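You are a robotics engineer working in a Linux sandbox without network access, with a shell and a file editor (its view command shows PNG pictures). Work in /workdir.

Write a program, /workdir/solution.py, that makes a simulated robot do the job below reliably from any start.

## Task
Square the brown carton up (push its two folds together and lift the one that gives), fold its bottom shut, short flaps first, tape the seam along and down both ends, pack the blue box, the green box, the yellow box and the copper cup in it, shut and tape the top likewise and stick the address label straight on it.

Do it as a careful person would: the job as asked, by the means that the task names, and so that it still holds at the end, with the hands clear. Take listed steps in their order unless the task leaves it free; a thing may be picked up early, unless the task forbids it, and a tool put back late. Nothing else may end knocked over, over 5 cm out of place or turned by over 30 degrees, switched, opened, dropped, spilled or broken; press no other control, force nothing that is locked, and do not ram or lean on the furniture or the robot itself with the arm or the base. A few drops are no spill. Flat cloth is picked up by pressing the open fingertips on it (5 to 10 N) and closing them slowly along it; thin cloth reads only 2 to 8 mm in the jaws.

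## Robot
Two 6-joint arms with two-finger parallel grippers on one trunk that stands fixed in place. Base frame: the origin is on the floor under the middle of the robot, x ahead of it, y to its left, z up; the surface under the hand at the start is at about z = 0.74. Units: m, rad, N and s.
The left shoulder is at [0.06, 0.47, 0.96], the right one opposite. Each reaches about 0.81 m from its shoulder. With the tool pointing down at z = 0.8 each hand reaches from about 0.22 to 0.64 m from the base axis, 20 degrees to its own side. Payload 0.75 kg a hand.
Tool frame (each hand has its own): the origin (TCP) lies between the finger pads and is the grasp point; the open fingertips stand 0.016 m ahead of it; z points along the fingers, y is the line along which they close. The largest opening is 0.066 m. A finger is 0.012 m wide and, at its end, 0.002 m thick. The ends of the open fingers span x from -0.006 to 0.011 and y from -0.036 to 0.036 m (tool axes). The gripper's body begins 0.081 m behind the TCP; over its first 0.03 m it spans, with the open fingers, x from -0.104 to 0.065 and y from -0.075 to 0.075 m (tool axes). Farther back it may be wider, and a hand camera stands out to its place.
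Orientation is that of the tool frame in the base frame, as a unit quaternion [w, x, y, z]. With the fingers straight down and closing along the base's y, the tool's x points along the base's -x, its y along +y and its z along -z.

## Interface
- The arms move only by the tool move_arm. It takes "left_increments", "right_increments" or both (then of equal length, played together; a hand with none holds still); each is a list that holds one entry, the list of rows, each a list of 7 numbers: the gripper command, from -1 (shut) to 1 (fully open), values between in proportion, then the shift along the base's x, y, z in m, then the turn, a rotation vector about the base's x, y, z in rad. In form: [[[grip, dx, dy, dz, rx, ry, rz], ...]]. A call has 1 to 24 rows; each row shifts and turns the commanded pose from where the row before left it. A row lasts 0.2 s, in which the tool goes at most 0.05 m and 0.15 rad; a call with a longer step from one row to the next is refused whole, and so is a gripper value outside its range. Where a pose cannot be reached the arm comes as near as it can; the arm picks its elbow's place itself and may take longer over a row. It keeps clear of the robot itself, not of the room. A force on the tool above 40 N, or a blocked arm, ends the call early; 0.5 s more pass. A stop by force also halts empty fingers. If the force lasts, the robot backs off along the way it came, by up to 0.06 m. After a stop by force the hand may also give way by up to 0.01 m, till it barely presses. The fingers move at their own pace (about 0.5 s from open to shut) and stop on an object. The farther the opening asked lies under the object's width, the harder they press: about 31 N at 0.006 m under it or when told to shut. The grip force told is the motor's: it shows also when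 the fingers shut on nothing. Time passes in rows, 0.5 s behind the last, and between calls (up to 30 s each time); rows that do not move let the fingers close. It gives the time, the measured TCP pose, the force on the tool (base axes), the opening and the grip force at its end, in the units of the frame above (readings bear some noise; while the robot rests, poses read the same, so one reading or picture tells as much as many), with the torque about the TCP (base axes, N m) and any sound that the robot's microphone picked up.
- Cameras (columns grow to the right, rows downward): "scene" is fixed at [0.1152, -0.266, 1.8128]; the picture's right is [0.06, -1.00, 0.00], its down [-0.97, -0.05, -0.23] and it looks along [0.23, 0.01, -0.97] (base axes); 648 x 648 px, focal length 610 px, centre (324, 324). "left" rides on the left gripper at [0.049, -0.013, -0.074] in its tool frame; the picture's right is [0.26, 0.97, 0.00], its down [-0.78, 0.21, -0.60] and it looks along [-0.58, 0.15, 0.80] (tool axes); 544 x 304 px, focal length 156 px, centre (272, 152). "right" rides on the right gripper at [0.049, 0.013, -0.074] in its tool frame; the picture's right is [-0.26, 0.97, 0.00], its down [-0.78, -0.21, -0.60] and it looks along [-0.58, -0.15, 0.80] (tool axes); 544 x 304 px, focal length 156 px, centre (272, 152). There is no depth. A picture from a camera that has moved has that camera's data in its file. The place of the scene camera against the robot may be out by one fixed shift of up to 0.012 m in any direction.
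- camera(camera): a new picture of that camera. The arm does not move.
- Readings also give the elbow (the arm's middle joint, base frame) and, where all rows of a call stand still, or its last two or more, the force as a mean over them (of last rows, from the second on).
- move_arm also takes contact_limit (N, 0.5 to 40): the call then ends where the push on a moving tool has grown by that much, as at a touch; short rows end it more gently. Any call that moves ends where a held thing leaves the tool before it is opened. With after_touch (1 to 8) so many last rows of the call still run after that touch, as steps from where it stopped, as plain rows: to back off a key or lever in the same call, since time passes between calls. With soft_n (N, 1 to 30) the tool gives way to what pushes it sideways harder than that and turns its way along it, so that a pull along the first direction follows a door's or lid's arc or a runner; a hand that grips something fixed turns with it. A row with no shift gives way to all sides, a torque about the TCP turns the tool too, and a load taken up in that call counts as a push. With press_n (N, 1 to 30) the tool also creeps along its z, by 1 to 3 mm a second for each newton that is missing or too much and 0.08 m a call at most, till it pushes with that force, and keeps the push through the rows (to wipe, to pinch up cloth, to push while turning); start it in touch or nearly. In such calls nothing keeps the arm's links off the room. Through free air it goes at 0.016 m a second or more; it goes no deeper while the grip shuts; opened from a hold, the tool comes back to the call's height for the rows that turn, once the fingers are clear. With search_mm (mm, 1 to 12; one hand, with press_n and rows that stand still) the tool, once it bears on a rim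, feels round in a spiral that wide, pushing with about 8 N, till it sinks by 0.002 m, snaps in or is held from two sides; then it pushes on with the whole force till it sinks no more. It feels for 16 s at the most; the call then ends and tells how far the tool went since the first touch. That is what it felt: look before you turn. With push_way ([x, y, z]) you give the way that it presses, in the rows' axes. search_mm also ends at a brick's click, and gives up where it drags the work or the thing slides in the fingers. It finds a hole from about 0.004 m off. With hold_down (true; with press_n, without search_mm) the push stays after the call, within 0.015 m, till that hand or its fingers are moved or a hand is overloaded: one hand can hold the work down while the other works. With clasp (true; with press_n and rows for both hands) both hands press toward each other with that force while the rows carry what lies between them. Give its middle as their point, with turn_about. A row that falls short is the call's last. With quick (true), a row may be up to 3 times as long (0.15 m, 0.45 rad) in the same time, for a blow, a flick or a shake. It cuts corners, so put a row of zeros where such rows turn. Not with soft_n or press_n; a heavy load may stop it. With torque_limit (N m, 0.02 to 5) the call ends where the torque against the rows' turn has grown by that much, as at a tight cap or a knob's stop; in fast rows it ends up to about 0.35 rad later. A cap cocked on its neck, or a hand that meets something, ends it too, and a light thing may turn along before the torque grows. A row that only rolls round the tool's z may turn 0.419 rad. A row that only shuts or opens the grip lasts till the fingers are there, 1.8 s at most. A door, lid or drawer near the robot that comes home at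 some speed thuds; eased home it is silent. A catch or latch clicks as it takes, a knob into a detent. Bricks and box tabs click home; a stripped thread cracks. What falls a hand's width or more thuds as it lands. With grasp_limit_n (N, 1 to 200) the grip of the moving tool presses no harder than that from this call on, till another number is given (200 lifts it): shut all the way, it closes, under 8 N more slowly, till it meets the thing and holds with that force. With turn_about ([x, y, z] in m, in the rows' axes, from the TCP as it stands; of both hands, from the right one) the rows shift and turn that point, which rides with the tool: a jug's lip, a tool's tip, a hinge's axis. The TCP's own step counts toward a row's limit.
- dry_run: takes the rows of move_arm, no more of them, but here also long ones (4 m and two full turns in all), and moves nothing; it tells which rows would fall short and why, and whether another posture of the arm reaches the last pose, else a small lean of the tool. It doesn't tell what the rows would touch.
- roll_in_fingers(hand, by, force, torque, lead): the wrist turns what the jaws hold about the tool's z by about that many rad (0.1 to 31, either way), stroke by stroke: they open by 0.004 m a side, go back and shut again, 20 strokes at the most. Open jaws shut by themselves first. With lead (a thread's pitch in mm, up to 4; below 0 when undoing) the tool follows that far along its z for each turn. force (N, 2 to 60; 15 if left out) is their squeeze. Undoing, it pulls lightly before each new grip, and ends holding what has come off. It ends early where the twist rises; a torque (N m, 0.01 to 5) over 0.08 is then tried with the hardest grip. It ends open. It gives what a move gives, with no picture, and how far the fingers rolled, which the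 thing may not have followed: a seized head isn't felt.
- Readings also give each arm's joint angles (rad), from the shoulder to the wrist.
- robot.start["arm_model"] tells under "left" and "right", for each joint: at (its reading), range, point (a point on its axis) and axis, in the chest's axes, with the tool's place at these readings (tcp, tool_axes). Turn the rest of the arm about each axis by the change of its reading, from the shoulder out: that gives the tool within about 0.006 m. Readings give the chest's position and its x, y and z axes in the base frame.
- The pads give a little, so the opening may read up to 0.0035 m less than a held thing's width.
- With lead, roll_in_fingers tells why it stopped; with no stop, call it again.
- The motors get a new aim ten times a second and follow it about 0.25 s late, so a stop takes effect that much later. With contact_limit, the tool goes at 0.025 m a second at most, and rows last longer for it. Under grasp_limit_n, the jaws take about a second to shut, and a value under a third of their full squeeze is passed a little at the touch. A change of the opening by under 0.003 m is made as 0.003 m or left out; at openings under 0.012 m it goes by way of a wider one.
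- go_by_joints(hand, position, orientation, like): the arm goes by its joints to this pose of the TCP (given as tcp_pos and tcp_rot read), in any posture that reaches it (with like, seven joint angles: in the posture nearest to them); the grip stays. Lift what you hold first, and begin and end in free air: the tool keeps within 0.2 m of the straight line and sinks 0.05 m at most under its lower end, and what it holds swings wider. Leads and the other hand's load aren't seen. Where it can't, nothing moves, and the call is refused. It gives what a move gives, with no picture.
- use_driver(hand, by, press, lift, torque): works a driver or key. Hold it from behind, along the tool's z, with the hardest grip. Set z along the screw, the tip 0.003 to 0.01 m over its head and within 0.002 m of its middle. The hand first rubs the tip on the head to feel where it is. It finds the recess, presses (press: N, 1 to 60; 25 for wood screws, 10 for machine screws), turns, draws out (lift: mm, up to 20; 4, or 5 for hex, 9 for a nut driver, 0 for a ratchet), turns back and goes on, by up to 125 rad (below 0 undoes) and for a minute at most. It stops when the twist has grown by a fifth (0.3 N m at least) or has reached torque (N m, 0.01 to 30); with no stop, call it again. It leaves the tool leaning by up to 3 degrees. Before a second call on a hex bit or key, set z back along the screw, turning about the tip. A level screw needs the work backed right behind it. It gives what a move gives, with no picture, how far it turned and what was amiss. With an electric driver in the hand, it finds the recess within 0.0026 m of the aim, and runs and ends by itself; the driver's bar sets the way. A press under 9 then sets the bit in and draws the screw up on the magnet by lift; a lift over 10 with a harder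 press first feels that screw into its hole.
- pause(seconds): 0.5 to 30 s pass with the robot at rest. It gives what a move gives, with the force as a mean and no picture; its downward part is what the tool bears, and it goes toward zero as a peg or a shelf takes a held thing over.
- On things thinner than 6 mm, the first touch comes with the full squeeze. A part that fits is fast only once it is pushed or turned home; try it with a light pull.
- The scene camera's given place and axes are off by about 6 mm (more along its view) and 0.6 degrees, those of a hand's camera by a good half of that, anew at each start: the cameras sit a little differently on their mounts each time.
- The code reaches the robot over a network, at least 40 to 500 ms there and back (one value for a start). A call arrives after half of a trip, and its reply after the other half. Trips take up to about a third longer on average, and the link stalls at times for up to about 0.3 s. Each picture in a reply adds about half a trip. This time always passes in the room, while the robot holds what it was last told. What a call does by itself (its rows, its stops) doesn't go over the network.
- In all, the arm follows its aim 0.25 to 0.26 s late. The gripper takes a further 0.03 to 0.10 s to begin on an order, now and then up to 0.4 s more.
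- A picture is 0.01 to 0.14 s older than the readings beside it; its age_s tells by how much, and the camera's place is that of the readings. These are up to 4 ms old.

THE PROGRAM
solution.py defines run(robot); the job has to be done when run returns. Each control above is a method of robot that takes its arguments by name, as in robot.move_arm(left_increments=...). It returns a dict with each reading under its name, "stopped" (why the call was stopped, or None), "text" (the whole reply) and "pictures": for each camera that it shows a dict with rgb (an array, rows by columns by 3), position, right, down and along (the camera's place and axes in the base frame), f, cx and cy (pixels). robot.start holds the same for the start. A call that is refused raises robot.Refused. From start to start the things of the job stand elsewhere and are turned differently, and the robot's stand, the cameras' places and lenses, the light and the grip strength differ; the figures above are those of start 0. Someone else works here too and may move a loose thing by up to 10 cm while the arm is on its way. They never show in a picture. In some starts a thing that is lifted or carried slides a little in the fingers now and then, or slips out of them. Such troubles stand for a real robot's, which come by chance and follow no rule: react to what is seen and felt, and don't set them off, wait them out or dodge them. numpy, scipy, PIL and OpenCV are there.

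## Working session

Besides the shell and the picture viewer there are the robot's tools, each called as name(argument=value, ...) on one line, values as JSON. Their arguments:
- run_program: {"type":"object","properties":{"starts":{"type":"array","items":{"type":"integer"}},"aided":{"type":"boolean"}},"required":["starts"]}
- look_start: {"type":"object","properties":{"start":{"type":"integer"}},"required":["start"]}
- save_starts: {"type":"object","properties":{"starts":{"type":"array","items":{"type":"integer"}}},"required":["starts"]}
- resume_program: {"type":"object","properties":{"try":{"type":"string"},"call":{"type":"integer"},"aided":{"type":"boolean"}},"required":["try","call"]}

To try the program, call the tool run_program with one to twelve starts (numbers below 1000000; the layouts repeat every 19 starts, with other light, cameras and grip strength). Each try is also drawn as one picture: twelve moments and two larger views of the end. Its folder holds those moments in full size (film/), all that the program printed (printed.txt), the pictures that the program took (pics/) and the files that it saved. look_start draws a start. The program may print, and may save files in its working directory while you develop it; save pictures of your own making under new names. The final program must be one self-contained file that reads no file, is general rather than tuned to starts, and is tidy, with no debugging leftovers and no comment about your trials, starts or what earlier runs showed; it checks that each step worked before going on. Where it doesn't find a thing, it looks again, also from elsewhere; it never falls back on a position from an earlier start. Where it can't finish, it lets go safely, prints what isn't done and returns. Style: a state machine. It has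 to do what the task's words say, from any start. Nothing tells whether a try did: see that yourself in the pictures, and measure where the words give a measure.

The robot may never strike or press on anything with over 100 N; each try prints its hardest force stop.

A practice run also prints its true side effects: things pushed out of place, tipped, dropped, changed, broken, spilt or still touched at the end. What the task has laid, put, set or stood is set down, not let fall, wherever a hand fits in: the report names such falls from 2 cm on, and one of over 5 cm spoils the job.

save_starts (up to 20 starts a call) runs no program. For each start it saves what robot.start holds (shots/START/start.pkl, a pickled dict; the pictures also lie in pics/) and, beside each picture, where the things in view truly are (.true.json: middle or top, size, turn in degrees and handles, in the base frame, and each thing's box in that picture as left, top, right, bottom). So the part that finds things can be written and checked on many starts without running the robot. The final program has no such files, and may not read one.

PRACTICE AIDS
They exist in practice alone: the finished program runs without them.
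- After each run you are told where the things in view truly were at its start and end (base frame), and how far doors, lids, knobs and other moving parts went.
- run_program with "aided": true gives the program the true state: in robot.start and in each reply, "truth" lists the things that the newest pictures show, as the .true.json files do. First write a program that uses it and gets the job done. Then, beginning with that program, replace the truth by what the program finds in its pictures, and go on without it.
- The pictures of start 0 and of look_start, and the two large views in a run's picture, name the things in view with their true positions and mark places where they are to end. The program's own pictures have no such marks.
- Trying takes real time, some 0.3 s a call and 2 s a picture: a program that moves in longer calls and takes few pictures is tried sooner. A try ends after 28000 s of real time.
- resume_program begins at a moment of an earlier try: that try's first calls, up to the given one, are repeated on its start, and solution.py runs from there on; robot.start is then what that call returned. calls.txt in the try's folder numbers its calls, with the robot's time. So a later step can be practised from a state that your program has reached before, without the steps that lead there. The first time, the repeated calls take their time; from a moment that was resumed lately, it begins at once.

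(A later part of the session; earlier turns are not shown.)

View /workdir/view/a.png

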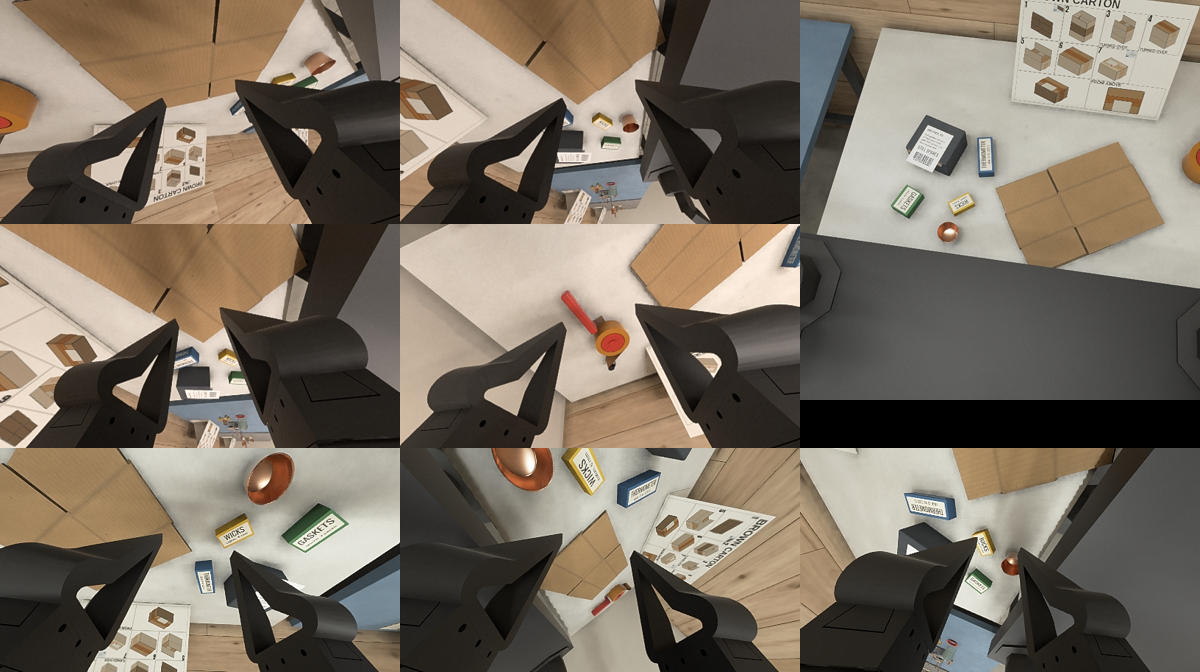

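```bash
cd /workdir; wc -l src/*.py dev/*.py; cat src/00_head.py src/10_geometry.py src/20_arm.py
```

```text
    9 src/00_head.py
  123 src/10_geometry.py
  200 src/20_arm.py
  141 src/30_body.py
   72 src/40_things.py
  118 src/60_turning.py
  100 src/70_packing.py
   24 dev/cal1.py
   30 dev/cal2.py
   13 dev/fitj.py
   56 dev/h.py
  775 dev/job.py
   34 dev/kin.py
  339 dev/lib.py
   16 dev/t.py
   34 dev/vis.py
 2084 total
"""Sets up a flat carton, tapes its bottom, packs it, tapes its top and labels it."""
import itertools
import math
import re
from collections import namedtuple

import cv2
import numpy as np
from scipy.spatial.transform import Rotation
# ---------------------------------------------------------------- geometry

X, Y, Z = np.eye(3)
TABLE = 0.74
rad, deg = np.radians, np.degrees


def vec(*values):
    return np.array(values, float)


def unit(v):
    return v / np.linalg.norm(v, axis=-1, keepdims=True)


def flat(v):
    return v * vec(1, 1, 0)


def heading(angle):
    return vec(math.cos(angle), math.sin(angle), 0)


def bearing(v):
    return math.atan2(v[1], v[0])


def wrap(angle, period=2 * math.pi):
    return (angle + period / 2) % period - period / 2


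def turn(rotvec):
    return Rotation.from_rotvec(rotvec).as_matrix()


def turn_of(R):
    return Rotation.from_matrix(R).as_rotvec()


def pose(p=(0, 0, 0), R=np.eye(3)):
    T = np.eye(4)
    T[:3, :3], T[:3, 3] = R, p
    return T


def planar(x, y, yaw, z=TABLE):
    return pose((x, y, z), turn(Z * yaw))


def moved(T, shift):
    return pose(T[:3, 3] + shift, T[:3, :3])


def swung(T, point, rotvec):
    """The pose T turned about a point."""
    R = turn(rotvec)
    return pose(point + R @ (T[:3, 3] - point), R @ T[:3, :3])


def apply(T, points):
    return np.asarray(points) @ T[:3, :3].T + T[:3, 3]


def axes(z, x=None, y=None):
    """Orientation with this z axis and its x (or y) axis as near as can be to the given one."""
    z = unit(z)
    x = unit(np.cross(y, z) if x is None else x - z * (x @ z))
    return np.column_stack([x, np.cross(z, x), z])


def leaning(direction, tilt):
    """Tool that points down and, by tilt, along a level direction, its fingers closing level."""
    s, c = math.sin(tilt), math.cos(tilt)
    return axes(direction * s - Z * c, x=-direction * c - Z * s)


def tips_at(point, R):
    """Tool pose that has the middle between its fingertips at the point."""
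    return pose(point - R @ FINGERTIP, R)


def between(A, B, count):
    """count poses in even steps from A (left out) to B."""
    part = np.arange(1, count + 1)[:, None] / count
    out = np.tile(np.eye(4), (count, 1, 1))
    out[:, :3, :3] = turn(part * turn_of(B[:3, :3] @ A[:3, :3].T)) @ A[:3, :3]
    out[:, :3, 3] = A[:3, 3] + part * (B[:3, 3] - A[:3, 3])
    return out


def steps(A, B, pace, spin):
    """How many steps of at most pace (m) and spin (rad) lead from A to B."""
    shift = np.linalg.norm(B[:3, 3] - A[:3, 3])
    angle = math.acos(np.clip((np.sum(A[:3, :3] * B[:3, :3]) - 1) / 2, -1, 1))
    return max(1, math.ceil(max(shift / pace, angle / spin) - 1e-6))


def densify(path, pace=0.025, spin=0.15):
    return np.concatenate([[path[0]]] + [between(A, B, steps(A, B, pace, spin)) for A, B in zip(path, path[1:])])


class Solids:
    """Boxes, each a (pose, half sizes), that distances are measured to."""

    def __init__(self, boxes):
        self.boxes = list(boxes)
        self.poses = np.array([T for T, _ in self.boxes]).reshape(-1, 4, 4)
        self.halves = np.array([half for _, half in self.boxes], float).reshape(-1, 3)

    def __add__(self, boxes):
        return Solids(self.boxes + list(boxes))

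    def distance(self, points):
        nearest = np.full(points.shape[:-1], 1.0)
        for T, half in zip(self.poses, self.halves):
            out = np.abs((points - T[:3, 3]) @ T[:3, :3]) - half
            gap = np.sqrt((np.maximum(out, 0) ** 2).sum(-1)) + np.minimum(out.max(-1), 0)
            nearest = np.minimum(nearest, gap)
        return nearest


def placed(T, boxes):
    return [(T @ B, half) for B, half in boxes]
# ---------------------------------------------------------------- arms

SIDES = ("left", "right")
FINGERTIP = vec(0.003, 0, 0.016)
FULL_OPENING = 0.066
JOINT_LOW = vec(-3.054, -1.815, 0.035, -3.054, -1.8326, -3.054)
JOINT_HIGH = vec(3.054, 1.2217, 3.1067, 3.054, 2.199, 3.054)
ELBOW, FOREARM, HAND_LENGTH = vec(0.0596, 0, 0.3), 0.3, 0.2
UPPER_ARM, ELBOW_SET = math.hypot(ELBOW[0], ELBOW[2]), math.atan2(ELBOW[0], ELBOW[2])

# The hand as balls (x, y, z, radius) in the tool frame; a finger's y counts from its pad.
FINGER_BALLS = np.array([
    (0, .002, .013, .003), (.007, .002, .013, .003), (-.002, .005, 0, .005), (.009, .005, 0, .005),
    (-.008, .011, -.02, .008), (.012, .011, -.02, .008), (-.014, .017, -.045, .011), (.017, .017, -.045, .011),
    (-.009, .017, -.065, .011), (.009, .017, -.065, .011)])
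BODY_BALLS = np.array(
    [(x, y, -.086, .013) for x in (-.009, .009) for y in (-.064, -.042, -.02, 0, .02, .042, .064)]
    + [(.025, y, -.097, .006) for y in (-.07, -.035, .035, .07)]
    + [(-.1, y, -.111, .014) for y in (-.01, .01)] + [(-.079, y, -.122, .015) for y in (-.01, .01)]
    + [(-.012, 0, -.115, .026), (-.05, 0, -.124, .014), (0, 0, -.15, .033), (0, 0, -.19, .035)])
FINGER_COUNT = 2 * len(FINGER_BALLS)
Choice = namedtuple("Choice", "score index poses joints")


def best_of(choices):
    return max(filter(None, choices), key=lambda choice: choice.score, default=None)


def about(axis, angles):
    """Rotations about the y (1) or z (2) axis."""
    R = np.zeros(np.shape(angles) + (3, 3))
    i, j = (axis + 1) % 3, (axis + 2) % 3
    R[..., axis, axis] = 1
    R[..., i, i] = R[..., j, j] = np.cos(angles)
    R[..., j, i] = np.sin(angles)
    R[..., i, j] = -np.sin(angles)
    return R


class Arm:
    """Kinematics, shape and command state of one arm. Poses are true ones: read ones plus the joint offsets."""

    def __init__(self, side):
        self.side = side
        self.sign = 1 if side == "right" else -1
        self.shoulder = vec(0.06, -0.47 * self.sign, 0.96)
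        self.offsets = np.zeros(6)
        self.opening = FULL_OPENING
        self.load = np.zeros((0, 4))
        self.read_joints = self.read_pose = self.told = self.aim = None
        self.lead = np.zeros(6)
        self.width = self.force = self.moment = None

    def chain(self, q):
        """Tool pose and elbow for joint angles (..., 6)."""
        q = np.asarray(q)
        upper = about(2, self.sign * q[..., 0]) @ about(1, q[..., 1])
        fore = upper @ about(1, q[..., 2])
        elbow = self.shoulder + upper @ ELBOW
        T = np.zeros(q.shape[:-1] + (4, 4))
        T[..., :3, :3] = fore @ about(2, self.sign * q[..., 3]) @ about(1, q[..., 4]) @ about(2, self.sign * q[..., 5])
        T[..., :3, 3] = elbow + FOREARM * fore[..., 2] + HAND_LENGTH * T[..., :3, 2]
        T[..., 3, 3] = 1
        return T, elbow

    def forward(self, q):
        return self.chain(q)[0]

    def inverse(self, T, flipped):
        """Joint angles for poses (..., 4, 4) with the wrist bent one way or the other, and the reach to spare."""
        wrist = T[..., :3, 3] - HAND_LENGTH * T[..., :3, 2] - self.shoulder
        reach = np.linalg.norm(wrist, axis=-1)
        bend = np.arccos(np.clip((reach ** 2 - UPPER_ARM ** 2 - FOREARM ** 2) / (2 * UPPER_ARM * FOREARM), -1, 1))
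        swing = np.arctan2(wrist[..., 1], wrist[..., 0])
        pitch = (np.arctan2(np.hypot(wrist[..., 0], wrist[..., 1]), wrist[..., 2]) - ELBOW_SET
                 - np.arctan2(FOREARM * np.sin(bend), UPPER_ARM + FOREARM * np.cos(bend)))
        M = np.swapaxes(about(2, swing) @ about(1, pitch + bend + ELBOW_SET), -1, -2) @ T[..., :3, :3]
        s = -1 if flipped else 1
        q = np.stack([self.sign * swing, pitch, bend + ELBOW_SET,
                      self.sign * np.arctan2(s * M[..., 1, 2], s * M[..., 0, 2]),
                      s * np.arccos(np.clip(M[..., 2, 2], -1, 1)),
                      self.sign * np.arctan2(s * M[..., 2, 1], -s * M[..., 2, 0])], -1)
        return q, UPPER_ARM + FOREARM - reach

    def follow(self, poses, flipped):
        """Joint paths for pose paths (..., n, 4, 4), and how much room (rad) each keeps to the arm's limits."""
        q, spare = self.inverse(poses, flipped)
        q = np.unwrap(q, axis=-2)
        read = q - self.offsets
        room = np.minimum(np.minimum(read - JOINT_LOW, JOINT_HIGH - read).min(-1), np.abs(read[..., 4]) - 0.15)
        return q, np.minimum(room, (spare - 0.012) * 10).min(-1)

    @property
    def joints(self):
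        return self.read_joints + self.offsets

    @property
    def flipped(self):
        return self.read_joints[4] < 0

    @property
    def pose(self):
        return self.forward(self.joints) @ np.linalg.inv(self.forward(self.read_joints)) @ self.read_pose

    @property
    def tip(self):
        return apply(self.pose, FINGERTIP)

    def as_read(self, poses):
        """The poses to tell the robot so that the tool truly gets to these."""
        q, _ = self.inverse(poses, self.flipped)
        return self.forward(q - self.offsets) @ np.linalg.inv(self.forward(q)) @ poses

    def hand_balls(self, opening=None):
        half = (self.opening if opening is None else opening) / 2
        finger = FINGER_BALLS + vec(0, half, 0, 0)
        camera = [(.052, .013 * self.sign, -.082, .013), (.032, .008 * self.sign, -.085, .006)]
        return np.vstack([finger, finger * vec(1, -1, 1, 1), BODY_BALLS, camera])

    def balls(self, q, opening=None, loaded=True):
        """Centres (..., n, 3) and radii (n) of the balls that make up hand, load and links; the fingers come first."""
        T, elbow = self.chain(q)
        hand = np.vstack([self.hand_balls(opening), self.load if loaded else self.load[:0]])
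        centres = hand[:, :3] @ np.swapaxes(T[..., :3, :3], -1, -2) + T[..., None, :3, 3]
        wrist = T[..., :3, 3] - HAND_LENGTH * T[..., :3, 2]
        links = [wrist + (elbow - wrist) * part for part in np.linspace(0.1, 1, 7)]
        links += [elbow + (self.shoulder - elbow) * part for part in (0.25, 0.5)]
        radii = np.concatenate([hand[:, 3], np.linspace(0.036, 0.055, 7), [0.06, 0.06]])
        return np.concatenate([centres, np.stack(links, -2)], -2), radii

    def clearance(self, q, solids, opening=None, loaded=True):
        """Least distance between the arm at joint angles (..., 6) and the solids or the table; fingers may come closer."""
        centres, radii = self.balls(q, opening, loaded)
        height = centres[..., 2] - TABLE
        height[..., :FINGER_COUNT] += 0.012
        return (np.minimum(solids.distance(centres), height) - radii).min(-1)

    def boxes(self, q=None):
        """Boxes round the hand and its links, for the other arm to keep clear of."""
        T, elbow = self.chain(self.joints if q is None else q)
        wrist = T[:3, 3] - HAND_LENGTH * T[:3, 2]
        half = self.opening / 2
        parts = [(pose((.003, 0, -.003)), (.013, half + .012, .019)), (pose((0, 0, -.048)), (.027, half + .027, .027)),
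                 (pose((.005, 0, -.086)), (.026, .075, .014)), (pose((.045, .013 * self.sign, -.082)), (.02, .012, .012)),
                 (pose((-.07, 0, -.117)), (.045, .022, .022)), (pose((0, 0, -.16)), (.033, .033, .06))]
        parts += [(pose(ball[:3]), ball[3] * np.ones(3)) for ball in self.load]
        links = [(pose((a + b) / 2, axes(b - a, x=Z + 0.01 * X)), (.04, .05, np.linalg.norm(b - a) / 2 + .02))
                 for a, b in ((wrist, elbow), (elbow, self.shoulder))]
        return placed(T, parts) + links

    def choose(self, paths, costs, solids, opening=None, ways=(False, True)):
        """The best of many pose paths (m, n, 4, 4) by room in the joints, clearance and cost; None if none will do."""
        best = None
        for flipped in ways:
            q, room = self.follow(paths, flipped)
            turned = np.arccos(np.clip(((paths[:, 1:, :3, :3] * paths[:, :-1, :3, :3]).sum((2, 3)) - 1) / 2, -1, 1))
            smooth = (np.abs(np.diff(q, axis=1)).max(2) - turned).max(1, initial=0) < 0.6
            merit = np.minimum(room / 0.3, 1) - costs
            for i in sorted(np.flatnonzero((room > 0.08) & smooth), key=lambda i: -merit[i]):
                if best and merit[i] <= best.score:
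                    break
                gap = self.clearance(q[i], solids, opening, loaded=False).min()
                score = min(room[i] / 0.3, gap / 0.018, 1) - costs[i]
                if gap > 0.004 and (best is None or score > best.score):
                    best = Choice(score, i, paths[i], q[i])
        return best

    def hand_gap(self, poses, solids, opening=None):
        """Least distance between the solids and the hand, its fingers' ends left out, at poses (..., 4, 4)."""
        hand = self.hand_balls(opening)
        hand = hand[hand[:, 2] < -0.03]
        centres = hand[:, :3] @ np.swapaxes(poses[..., :3, :3], -1, -2) + poses[..., None, :3, 3]
        return (solids.distance(centres) - hand[:, 3]).min(-1)

    def route(self, goal, solids):
        """Joint waypoints from here to the goal that keep clear of the solids, or None."""
        start = self.joints
        ends = np.minimum(self.clearance(np.array([start, goal]), solids) - 0.002, 0.025)

        def free(a, b):
            q = np.linspace(a, b, 2 + int(np.abs(b - a).max() / 0.04))
            away = [np.linalg.norm(self.forward(q)[:, :3, 3] - self.forward(end)[:3, 3], axis=1) for end in (start, goal)]
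            need = np.minimum(np.minimum(ends[0] + 0.15 * away[0], ends[1] + 0.15 * away[1]), 0.025)
            return (self.clearance(q, solids) >= need).all()

        def raised(q, height):
            return q - vec(0, height / 0.45, 0, 0, 0, 0)

        options = [[goal]] + [[raised(start, a), raised(goal, b), goal]
                              for a, b in ((.08, .08), (.2, .08), (.08, .2), (.2, .2), (.35, .35))]
        chance = np.random.default_rng(0)
        for _ in range(150):
            one, two = (raised(start + (goal - start) * part, chance.uniform(0, 0.3)) + chance.normal(0, 0.25, 6)
                        for part in (chance.uniform(0, 0.4), chance.uniform(0.6, 1)))
            options.append([one, two, goal])
        for option in options:
            option = [np.clip(q, JOINT_LOW + 0.12, JOINT_HIGH - 0.12) for q in option[:-1]] + [goal]
            if all(free(a, b) for a, b in zip([start] + option, option)):
                return option
        return None
```

```bash
cd /workdir; cat src/30_body.py src/40_things.py
```

```text
# ---------------------------------------------------------------- motion


class Setback(Exception):
    """A step did not go as planned; the state machine looks again and retries."""


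class Body:
    """Moves the two arms and corrects for their sag by the readings."""

    def __init__(self, robot):
        self.robot = robot
        self.left, self.right = Arm("left"), Arm("right")
        self.arms = (self.left, self.right)
        self.heard = []
        self.note(robot.start)
        self.rebase(*self.arms)

    def note(self, reply):
        for arm in self.arms:
            if arm.side + "_tcp_pos" not in reply:
                continue
            w, x, y, z = reply[arm.side + "_tcp_rot"]
            arm.read_pose = pose(reply[arm.side + "_tcp_pos"], Rotation.from_quat([x, y, z, w]).as_matrix())
            arm.read_joints = np.delete(np.array(reply[arm.side + "_joint angles"], float), 2)
            arm.width = reply[arm.side + "_grip_width"]
            arm.force = np.array(reply[arm.side + "_wrist_force"])
            arm.moment = np.array(reply[arm.side + "_moment"])
        for line in reply.get("text", "").splitlines():
            if line.startswith("heard"):
                self.heard += re.findall(r"\w+", line)[1:]

    def call(self, control, **arguments):
        reply = getattr(self.robot, control)(**arguments)
        self.note(reply)
        return reply

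    def other(self, arm):
        return self.right if arm is self.left else self.left

    @staticmethod
    def rebase(*arms):
        """Take the measured pose as the one that was asked for."""
        for arm in arms:
            arm.told, arm.aim, arm.lead = arm.read_pose, arm.pose, np.zeros(6)

    @staticmethod
    def row(arm, shift=np.zeros(3), spin=np.zeros(3)):
        return [float(value) for value in (2 * arm.opening / FULL_OPENING - 1, *shift, *spin)]

    def play(self, tracks, **options):
        """Lead the arms through equally many poses each. False if the robot ended it early."""
        rows = {}
        for arm, poses in tracks.items():
            told = arm.as_read(poses)
            told[:, :3, 3] += arm.lead[:3]
            told[:, :3, :3] = turn(arm.lead[3:]) @ told[:, :3, :3]
            before = np.concatenate([[arm.told], told[:-1]])
            rows[arm] = np.hstack([told[:, :3, 3] - before[:, :3, 3],
                                   turn_of(told[:, :3, :3] @ np.swapaxes(before[:, :3, :3], 1, 2))])
            arm.told, arm.aim = told[-1], poses[-1]
        parts = np.ceil(np.max([np.maximum(np.linalg.norm(r[:, :3], axis=1) / 0.048, np.linalg.norm(r[:, 3:], axis=1) / 0.145)
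                                for r in rows.values()], 0) + 1e-9).astype(int)
        rows = {arm: np.repeat(r / parts[:, None], parts, 0) for arm, r in rows.items()}
        for first in range(0, parts.sum(), 24):
            reply = self.call("move_arm", **options, **{
                arm.side + "_increments": [[self.row(arm, r[:3], r[3:]) for r in all_rows[first:first + 24]]]
                for arm, all_rows in rows.items()})
            if reply["stopped"] or "out of reach" in reply["text"]:
                self.rebase(*tracks)
                return False
        return True

    def move(self, goals, pace=0.02, spin=0.1, fix=0, within=0.001, loose=None, **options):
        """Move arms together through their waypoints, then correct them up to fix times, but not along loose."""
        paths = {arm: [arm.aim] + (list(goal) if isinstance(goal, list) else [goal]) for arm, goal in goals.items()}
        legs = range(len(next(iter(paths.values()))) - 1)
        counts = [max(steps(path[i], path[i + 1], pace, spin) for path in paths.values()) for i in legs]
        tracks = {arm: np.concatenate([between(path[i], path[i + 1], counts[i]) for i in legs])
                  for arm, path in paths.items()}
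        if not self.play(tracks, **options):
            return False
        for _ in range(fix):
            off = []
            for arm in goals:
                shift, angle = arm.aim[:3, 3] - arm.pose[:3, 3], turn_of(arm.aim[:3, :3] @ arm.pose[:3, :3].T)
                if loose is not None:
                    shift -= loose * (shift @ loose)
                if np.linalg.norm(shift) > within or np.linalg.norm(angle) > 0.02:
                    arm.lead = arm.lead + np.r_[shift, angle * (np.linalg.norm(angle) > 0.012)]
                    arm.lead[:3] *= min(1, 0.045 / np.linalg.norm(arm.lead[:3]).clip(1e-9))
                    off.append(arm)
            if off and not self.play({arm: arm.aim[None] for arm in off}):
                return False
        return True

    def go(self, goals, **options):
        """A move that has to run to its end."""
        if not self.move(goals, **options):
            raise Setback("a move was stopped")

    def shift(self, shifts, **options):
        return self.move({arm: moved(arm.aim, shift) for arm, shift in shifts.items()}, **options)

    def grip(self, arm, opening, **options):
        arm.opening = opening
        self.play({arm: np.tile(arm.aim, (3, 1, 1))}, **options)

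    def press(self, arm, way, force, shift=np.zeros(3), wait=4, pace=0.003, **options):
        """Push along way with a steady force while the tool shifts."""
        count = round(np.linalg.norm(shift) / pace)
        rows = [self.row(arm)] * wait + [self.row(arm, shift / max(count, 1))] * count
        reply = self.call("move_arm", press_n=force, push_way=[float(value) for value in way],
                          **{arm.side + "_increments": [rows]}, **options)
        self.rebase(arm)
        return not reply["stopped"]

    def travel(self, arm, goal, solids):
        """Go through free air to the joint angles goal."""
        route = arm.route(goal, solids + self.other(arm).boxes())
        if route is None:
            raise Setback(f"no free way for the {arm.side} arm")
        for a, b in zip([arm.joints] + route, route):
            tool = arm.forward(np.linspace(a, b, 9))[:, :3, 3]
            bow = np.linalg.norm(tool - np.linspace(tool[0], tool[-1], 9), axis=1).max()
            for q in np.linspace(a, b, 2 + int(math.sqrt(bow / 0.02)))[1:]:
                self.go_by_joints(arm, q)

    def go_by_joints(self, arm, q):
        read = q - arm.offsets
        T = arm.forward(read)
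        try:
            reply = self.call("go_by_joints", hand=arm.side, position=T[:3, 3].tolist(),
                              orientation=np.roll(Rotation.from_matrix(T[:3, :3]).as_quat(), 1).tolist(),
                              like=np.insert(read, 2, 0).tolist())
        except self.robot.Refused as refusal:
            raise Setback(f"the {arm.side} arm refused a move: {refusal}")
        arm.told, arm.aim, arm.lead = T, arm.forward(q), np.zeros(6)
        if reply["stopped"]:
            self.rebase(arm)
            raise Setback(f"the {arm.side} arm was stopped on its way")
# ---------------------------------------------------------------- things

CARD, FLAP = 0.0034, 0.075
HALF_LENGTH, HALF_WIDTH, HALF_HEIGHT = 0.1137, 0.0782, 0.05
BOTTOM, TOP = 1, -1
FLAPS = list(itertools.product((BOTTOM, TOP), (1, -1)))
# Height of the carton's middle over the table when it lies on a long wall, stands on its top flaps, stands upright.
LYING, ON_FLAPS, UPRIGHT = HALF_WIDTH, 0.1265, 0.052
SHORT_HINGE, LONG_HINGE = vec(0.112, 0, 0.0475), vec(0, 0.0765, 0.0515)


class Carton:
    """The squared carton. Its frame has x along the seam and z towards the bottom."""

    def __init__(self, T):
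        self.T = T
        self.short = dict.fromkeys(FLAPS, 0.0)
        self.long = dict.fromkeys(FLAPS, 0.0)

    def set_flaps(self, flaps, end, angle):
        flaps[end, 1] = flaps[end, -1] = angle

    def flap_way(self, end, side):
        """The way from a long flap's hinge to its free edge."""
        return Z * end * math.cos(self.long[end, side]) - Y * side * math.sin(self.long[end, side])

    def flap_boxes(self, end):
        boxes = []
        for hinge, out, angles, half in ((SHORT_HINGE, X, self.short, 0.072), (LONG_HINGE, Y, self.long, 0.111)):
            for side in (1, -1):
                along = Z * end * math.cos(angles[end, side]) - out * side * math.sin(angles[end, side])
                middle = hinge * vec(side, side, end) + along * FLAP / 2
                boxes.append((pose(middle, axes(along, x=np.cross(Z, out))), (half, CARD / 2, FLAP / 2)))
        return boxes

    def shape(self, hollow=False):
        """Body and flaps as boxes in the carton's frame."""
        body = [(pose(), (HALF_LENGTH, HALF_WIDTH, HALF_HEIGHT))]
        if hollow:
            body = [(pose(X * side * SHORT_HINGE), (CARD / 2, HALF_WIDTH, HALF_HEIGHT)) for side in (1, -1)]
            body += [(pose(Y * side * LONG_HINGE), (HALF_LENGTH, CARD / 2, HALF_HEIGHT)) for side in (1, -1)]
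        return body + self.flap_boxes(BOTTOM) + self.flap_boxes(TOP)

    def boxes(self, hollow=False):
        return placed(self.T, self.shape(hollow))


def corners(boxes):
    signs = np.array(list(itertools.product((1, -1), repeat=3)))
    return np.concatenate([apply(T, signs * half) for T, half in boxes])


ROBOT_PLATE = (pose((-0.12, 0, 0.733)), (0.3, 0.6, 0.1))


class Thing:
    """Something that stands on the table, as a box with x along its length."""

    def __init__(self, name, size, round_=False):
        self.name, self.half, self.round = name, np.array(size) / 2, round_
        self.T = None

    def at(self, x, y, yaw, floor=TABLE):
        return planar(x, y, yaw, floor + self.half[2])

    def boxes(self):
        return [] if self.T is None else [(self.T, self.half)]


def make_items():
    return [Thing("green box", (0.07, 0.052, 0.028)), Thing("yellow box", (0.06, 0.036, 0.024)),
            Thing("blue box", (0.105, 0.042, 0.032)), Thing("copper cup", (0.052, 0.052, 0.042), round_=True)]
```

```bash
cd /workdir; cat src/60_turning.py src/70_packing.py; cat dev/h.py
```

```text
# ---------------------------------------------------------------- moving and turning the carton

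CLASP_OPENING, CLASP_SQUEEZE = 0.04, 0.009
PINCH_OPENING = 0.05


def carton_path(carton, goal, held, hop):
    """Poses of the carton, led by its point held, to the goal. If it is to rest on another face there, the edge
    between the two faces is drawn to its last place while that point rises over it; then it rolls over this edge."""
    start = carton.T
    down, new_down = -start[2, :3], -goal[2, :3]
    rolls = abs(down @ new_down) < 0.5
    edge, axis, peak = goal[:3, 3], X, 0.0
    if rolls:
        points = corners(carton.shape())
        local = sum(d * (points @ d).max() for d in (down, new_down))
        edge, axis = apply(goal, local), goal[:3, :3] @ np.cross(new_down, down)
        peak = math.atan2((local - held) @ new_down, (local - held) @ down)

    def rolled(angle):
        return swung(goal, edge, axis * (angle - math.pi / 2)) if rolls else goal

    yaw = wrap(bearing(start[:3, 0]) - bearing(goal[:3, 0]))
    first, last = apply(start, held), apply(rolled(peak), held)
    path = [start]
    for part in np.linspace(0, 1, 2 + int(max(peak / 0.22, abs(yaw) / 0.25, np.linalg.norm(last - first) / 0.04))):
        T = rolled(peak * part)
        point = apply(T, held)
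        path.append(moved(swung(T, point, Z * yaw * (1 - part)), flat(first + (last - first) * part - point) + Z * hop))
    if rolls:
        path += [moved(rolled(peak + (math.pi / 2 - peak) * part), Z * (hop + (0.003 - hop) * part)) for part in (0.25, 0.5, 0.75, 1)]
    return np.array(path + [goal])


def clear_path(carton, path, solids):
    """Least distance between the carton's edges, all along the path, and the solids."""
    ends = corners(carton.shape()).reshape(-1, 2, 4, 3)
    points = np.concatenate([ends[:, 0] + (ends[:, 1] - ends[:, 0]) * part for part in np.linspace(0, 1, 5)]).reshape(-1, 3)
    return min(solids.distance(apply(T, points)).min() for T in path[2:])


def flap_grips(arm, carton, end, side):
    """Tool poses in the carton's frame that pinch a long flap's edge, and their costs."""
    own, along = Solids(carton.shape()), carton.flap_way(end, side)
    grips, costs = [], []
    for slant, place, flip in itertools.product(rad(np.arange(-60, 61, 15)), (-0.07, -0.035, 0, 0.035, 0.07), (1, -1)):
        R = axes(-along * math.cos(slant) + X * math.sin(slant), y=flip * np.cross(along, X))
        grip = pose(LONG_HINGE * vec(0, side, end) + along * (FLAP - 0.01) + X * place, R)
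        if arm.hand_gap(grip, own, PINCH_OPENING) > 0.008:
            grips.append(grip)
            costs.append(0.15 * abs(slant) + 3 * abs(place))
    return np.array(grips), np.array(costs)


def plan_pinch(arm, carton, end, goal, solids):
    """How one hand takes a long flap and leads the carton to the goal."""
    lying, choices = abs(carton.T[2, 1]) > 0.5, []
    for side in [int(np.sign(carton.T[2, 1]))] if lying else [1, -1]:
        path = carton_path(carton, goal, LONG_HINGE * vec(0, side, end), 0.014 if lying else 0.002)
        away = pose(carton.flap_way(end, side) * 0.045)
        grips, costs = flap_grips(arm, carton, end, side)
        path = np.concatenate([[path[0] @ away], path, [goal @ away]])
        choices.append(arm.choose(path[None] @ grips[:, None], costs, solids, PINCH_OPENING))
    return best_of(choices)


def pinch_and_lead(body, arm, choice, solids):
    body.grip(arm, PINCH_OPENING)
    body.travel(arm, choice.joints[0], solids)
    body.go({arm: choice.poses[0]}, fix=1, within=0.003)
    body.go({arm: choice.poses[1]}, pace=0.012, fix=2, within=0.0015)
    body.grip(arm, 0)
    if arm.width < 0.0008:
        raise Setback("the flap is not between the fingers")
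    for T in choice.poses[2:-1]:
        body.go({arm: T}, pace=0.015, fix=1, within=0.002)
    body.grip(arm, PINCH_OPENING)
    body.go({arm: choice.poses[-1]}, fix=1, within=0.005)


def plan_clasp(arms, carton, goal, solids):
    """For each arm, how its fingertips press on an end wall and roll the carton to the goal."""
    held = goal[2, :3] * 0.035
    path = carton_path(carton, goal, held, 0.006)
    own, plan = Solids(carton.shape()), {}
    for arm in arms:
        out = X * (1 if carton.T[1, 0] * arm.shoulder[1] > 0 else -1)
        paths, costs = [], []
        for slant, round_, flip in itertools.product(rad([10, 20, 30, 40]), rad(np.arange(0, 360, 15)), (1, -1)):
            across = vec(0, math.cos(round_), math.sin(round_))
            R = axes(-out * math.cos(slant) + across * math.sin(slant), y=flip * np.cross(X, across))
            grip = pose(out * HALF_LENGTH + held - R @ vec(0.011 if R[:, 0] @ out < 0 else -0.006, 0, 0.016), R)
            if arm.hand_gap(grip, own, CLASP_OPENING) > 0.006:
                apart = moved(grip, out * 0.025)
                paths.append(np.concatenate([[path[0] @ apart], path @ grip, [goal @ apart]]))
                costs.append(0.6 * slant)
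        plan[arm] = arm.choose(np.array(paths), np.array(costs), solids, CLASP_OPENING)
        if plan[arm] is None:
            return None
    return plan


def clasp_and_lead(body, plan, solids):
    def axis(i):
        return unit(plan[body.left].poses[i, :3, 3] - plan[body.right].poses[i, :3, 3])

    def hands(i, gap):
        return {arm: moved(choice.poses[i], -arm.sign * gap * axis(i)) for arm, choice in plan.items()}

    for arm, choice in plan.items():
        body.grip(arm, CLASP_OPENING)
        body.travel(arm, choice.joints[0], solids)
    body.go(hands(1, 0.012), fix=1)
    body.go(hands(1, 0.003), pace=0.005, fix=1, within=0.0015)
    for i in range(1, len(plan[body.left].poses) - 1):
        body.go(hands(i, -CLASP_SQUEEZE), pace=0.008, fix=1, within=0.002, loose=axis(i))
    body.move(hands(-2, 0.008), pace=0.005)
    body.move(hands(-1, 0.0), pace=0.01, fix=1, within=0.004)
# ---------------------------------------------------------------- picking, placing and packing

FLOOR = TABLE + 0.0068
# The hand fits into the carton only leaning, and with its fingertips no lower than this over the floor.
PACKING_TILT, PACKING_HEIGHT, PACKING_ACROSS = rad(23), 0.037, 0.038
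# Places along the carton: where an item goes down, how far it sweeps the one before it aside, and where it stays.
SLOTS = {"green box": (-0.03, -0.034, -0.034), "yellow box": (0.034, -0.04, 0.034),
         "blue box": (-0.018, 0.04, 0.036), "copper cup": (-0.022, -0.022, -0.022)}


def azimuths(item):
    return rad(np.arange(0, 360, 20)) if item.round else (0, math.pi)


def packing_grips(item):
    """Tool poses in the item's frame. A box is held by one end, so that the other can reach down to the floor."""
    point, pitch = vec(0, 0, item.half[2] - 0.009), 0.0
    if not item.round:
        point = vec(item.half[0] * 0.62, 0, item.half[2] - 0.012)
        along, up = point[[0, 2]] + item.half[[0, 2]]
        pitch = math.asin(PACKING_HEIGHT / math.hypot(along, up)) - math.atan2(up, along)
    return np.array([planar(0, 0, azimuth, 0) @ tips_at(point, leaning(X, PACKING_TILT - pitch)) for azimuth in azimuths(item)])


def any_grips(item):
    """Tool poses in the item's frame that take it by its middle, and their costs."""
    grips, costs = [], []
    for azimuth, tilt, roll, flip in itertools.product(azimuths(item), rad([0, 15, 30, 45]),
                                                       rad([0] if item.round else [0, -10, 10]), (0, math.pi)):
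        way = heading(azimuth)
        height = max(item.half[2] - 0.024, 0.008 + 0.007 * math.sin(tilt) + 0.03 * abs(roll) - item.half[2])
        grips.append(tips_at(way * 0.008 * math.sin(tilt) + Z * height, turn(way * roll) @ leaning(way, tilt) @ turn(Z * flip)))
        costs.append(0.3 * tilt + 2 * abs(roll))
    return np.array(grips), np.array(costs)


def open_for(item):
    return min(2 * item.half[1] + 0.024, FULL_OPENING)


def plan_reach(arm, item, T, grips, costs, solids):
    """How the arm comes down on the item at pose T with one of the grips."""
    down = T @ grips
    above = down.copy()
    above[:, :3, 3] += Z * 0.05 - down[:, :3, 2] * 0.02
    return arm.choose(np.stack([above, down], 1), costs, solids, open_for(item))


def load_balls(item, grip):
    """The item as balls in the frame of the tool that holds it."""
    radius = np.linalg.norm(item.half[1:])
    centres = np.linspace(-1, 1, 3)[:, None] * X * max(item.half[0] - radius / 2, 0)
    return np.column_stack([apply(np.linalg.inv(grip), centres), np.full(3, radius)])


def holds(arm, item):
    return abs(arm.width - 2 * item.half[1]) < 0.007


def take(body, arm, item, grip):
    """From above the item: grip it and lift it."""
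    down = item.T @ grip
    body.go({arm: moved(down, Z * (2 * item.half[2] + 0.004) - down[:3, 2] * 0.005)}, fix=2, within=0.0015)
    body.go({arm: down}, pace=0.01, fix=2, within=0.0015)
    body.grip(arm, 0)
    if not holds(arm, item):
        raise Setback(f"the {item.name} is not between the fingers")
    body.go({arm: moved(down, Z * 0.07)}, pace=0.015, fix=1, within=0.005)
    if not holds(arm, item):
        raise Setback(f"the {item.name} slipped out")
    arm.load = load_balls(item, grip)


def set_down(body, arm, item, down):
    """Lower the held item to the tool pose down and open the fingers."""
    if not holds(arm, item):
        raise Setback(f"the {item.name} slipped out")
    body.move({arm: down}, pace=0.005, fix=1, within=0.002)
    arm.load = np.zeros((0, 4))
    body.grip(arm, min(2 * item.half[1] + 0.01, FULL_OPENING))


def packing_frame(carton):
    """Frame on the carton's floor with x along the seam and y away from the right arm."""
    yaw = wrap(bearing(carton.T[:3, 0]) + rad(30), math.pi) - rad(30)
    return planar(*carton.T[:2, 3], yaw, FLOOR)


def plan_packing(arm, item, carton, solids):
    """How the item, held in a packing grip, is lowered into the carton, makes room there and comes to its place."""
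    frame, (enter, sweep, rest) = packing_frame(carton), SLOTS[item.name]

    def tool(along, height):
        skew = np.clip(abs(along) - 0.022, 0, 0.018) * np.sign(along) * rad(16) / 0.018
        point = vec(along, PACKING_ACROSS - 0.25 * max(height - 0.06, 0), PACKING_HEIGHT + height)
        return frame @ tips_at(point, leaning(heading(math.pi / 2 - skew), PACKING_TILT))

    path = [tool(enter / 3, 0.165), tool(enter / 3, 0.045), tool(enter, 0.038), tool(enter, 0.005),
            tool(sweep, 0.005), tool(rest, 0.004), tool(rest, 0), tool(rest / 2, 0.045), tool(0, 0.165)]
    return arm.choose(np.array([path]), np.zeros(1), solids)
from job import *
import job as J, pickle, time
from PIL import Image
np.set_printoptions(precision=4,suppress=True,linewidth=200)
LOG=open('log.txt','w')
def log(*a): print(*a,file=LOG,flush=True)
def mm(v): return ','.join(f'{x*1000:.0f}' for x in np.ravel(v))
def ff(v): return ','.join(f'{x:.0f}' for x in v)
class Spy:
    def __init__(s,robot,n=0): s.r=robot; s.n=n; s.truth={}; s.start=robot.start; s.Refused=robot.Refused; s.take(robot.start)
    def take(s,r):
        for t in r.get('truth') or []: s.truth[t['name']]=t
    def __getattr__(s,name):
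        def f(**k):
            s.n+=1; r=getattr(s.r,name)(**k); s.take(r); s.last=r
            if r.get('stopped') or 'out of reach' in r['text']: log('  !',s.n,name,(r.get('stopped') or '')[:90],[l[:170] for l in r['text'].split('\n') if 'out of reach' in l])
            if 'heard' in r['text']: log('   ',s.n,[l for l in r['text'].split('\n') if 'heard' in l])
            return r
        return f
def shot(b,name=None,cam='scene'):
    b.robot.truth={k:v for k,v in b.robot.truth.items() if not k.startswith('brown')}
    r=b.call('camera',camera=cam); P=r['pictures'][cam]
    if name: Image.fromarray(P['rgb']).save(f'p_{name}.png'); pickle.dump(dict(P=P,truth=r.get('truth'),q={a.side:a.read_joints for a in b.arms},w={a.side:a.width for a in b.arms}),open(f'p_{name}.pkl','wb'))
    return P
def cent(b,tag=''):
    log(b.robot.n,tag,' '.join(f"{''.join(w[0] if w!='back' else 'k' for w in n.split()[2:]) or 'c'}({mm(t['centre'])})"+(f"={t['now']:.0f}" if 'now' in t else f"y{t['yaw']:.0f}t{t['tilt']}") for n,t in sorted(b.robot.truth.items()) if 'carton' in n and 'centre' in t))
def things(b,tag=''):
    log(b.robot.n,tag,' '.join(f"{n.split()[0]}({mm(t['centre'])})y{t['yaw']:.0f}t{t['tilt']}" for n,t in sorted(b.robot.truth.items()) if n.split()[0] in('blue','green','yellow','copper','address')))
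def st(b,a,tag=''): log(b.robot.n,tag,a.side[0],'p',mm(a.pose[:3,3]),'e',mm(a.pose[:3,3]-a.aim[:3,3]),'lead',mm(a.lead[:3]),'F',ff(a.force),'w',mm([a.width]))
def ck(b,name,**extra):
    r=b.robot; b.robot=None; pickle.dump((b,r.n,r.truth,extra),open(f'ck_{name}.pkl','wb')); b.robot=r; log('CK',name,r.n)
def load(robot,f):
    b,n,truth,extra=pickle.load(open('/workdir/runs/'+f,'rb')); b.robot=Spy(robot,n); b.robot.truth=truth; return b,extra
def tbox(b,*names):
    return [(planar(*t['centre'][:2],rad(t['yaw']),t['centre'][2]),np.array(t['size'])/2) for n,t in b.robot.truth.items() if n in names]
ITEMS=('blue box','green box','yellow box','copper cup')
def K(x,y,yaw,roll):
    z={0:ON_FLAPS,90:LYING,-90:LYING,180:UPRIGHT}[roll]
    return planar(x,y,rad(yaw),TABLE+z)@pose(R=turn(X*rad(roll)))
def true_carton(b,T):
    """shift/turn the expected pose T onto the truth (front wall or other walls)"""
    Tt=b.robot.truth; W={k:vec(*Tt['brown carton '+k+' wall']['centre']) for k in('left','right','back') if 'brown carton '+k+' wall' in Tt}
    if 'brown carton' in Tt: W['front']=vec(*Tt['brown carton']['centre']); yaw=rad(Tt['brown carton']['yaw'])
    else: yaw=bearing(W['right']-W['left'])
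    T=planar(0,0,wrap(yaw-bearing(T[:3,0]),math.pi),0)@T; out=[]
    for k,c in W.items():
        offs=[s*T[:3,0]*.112 for s in(1,-1)] if k in('left','right') else [s*T[:3,1]*.0765 for s in(1,-1)]
        out.append([c-o for o in offs])
    best=min(itertools.product(*out),key=lambda cs:np.std(cs,0).sum()); T[:3,3]=np.mean(best,0); return T
def trace(b,fn):
    """call fn after every Body.move"""
    m=Body.move
    def move(s,*a,**k):
        r=m(s,*a,**k); fn(); return r
    Body.move=move; return lambda:setattr(Body,'move',m)
FURNITURE=[ROBOT_PLATE]
```

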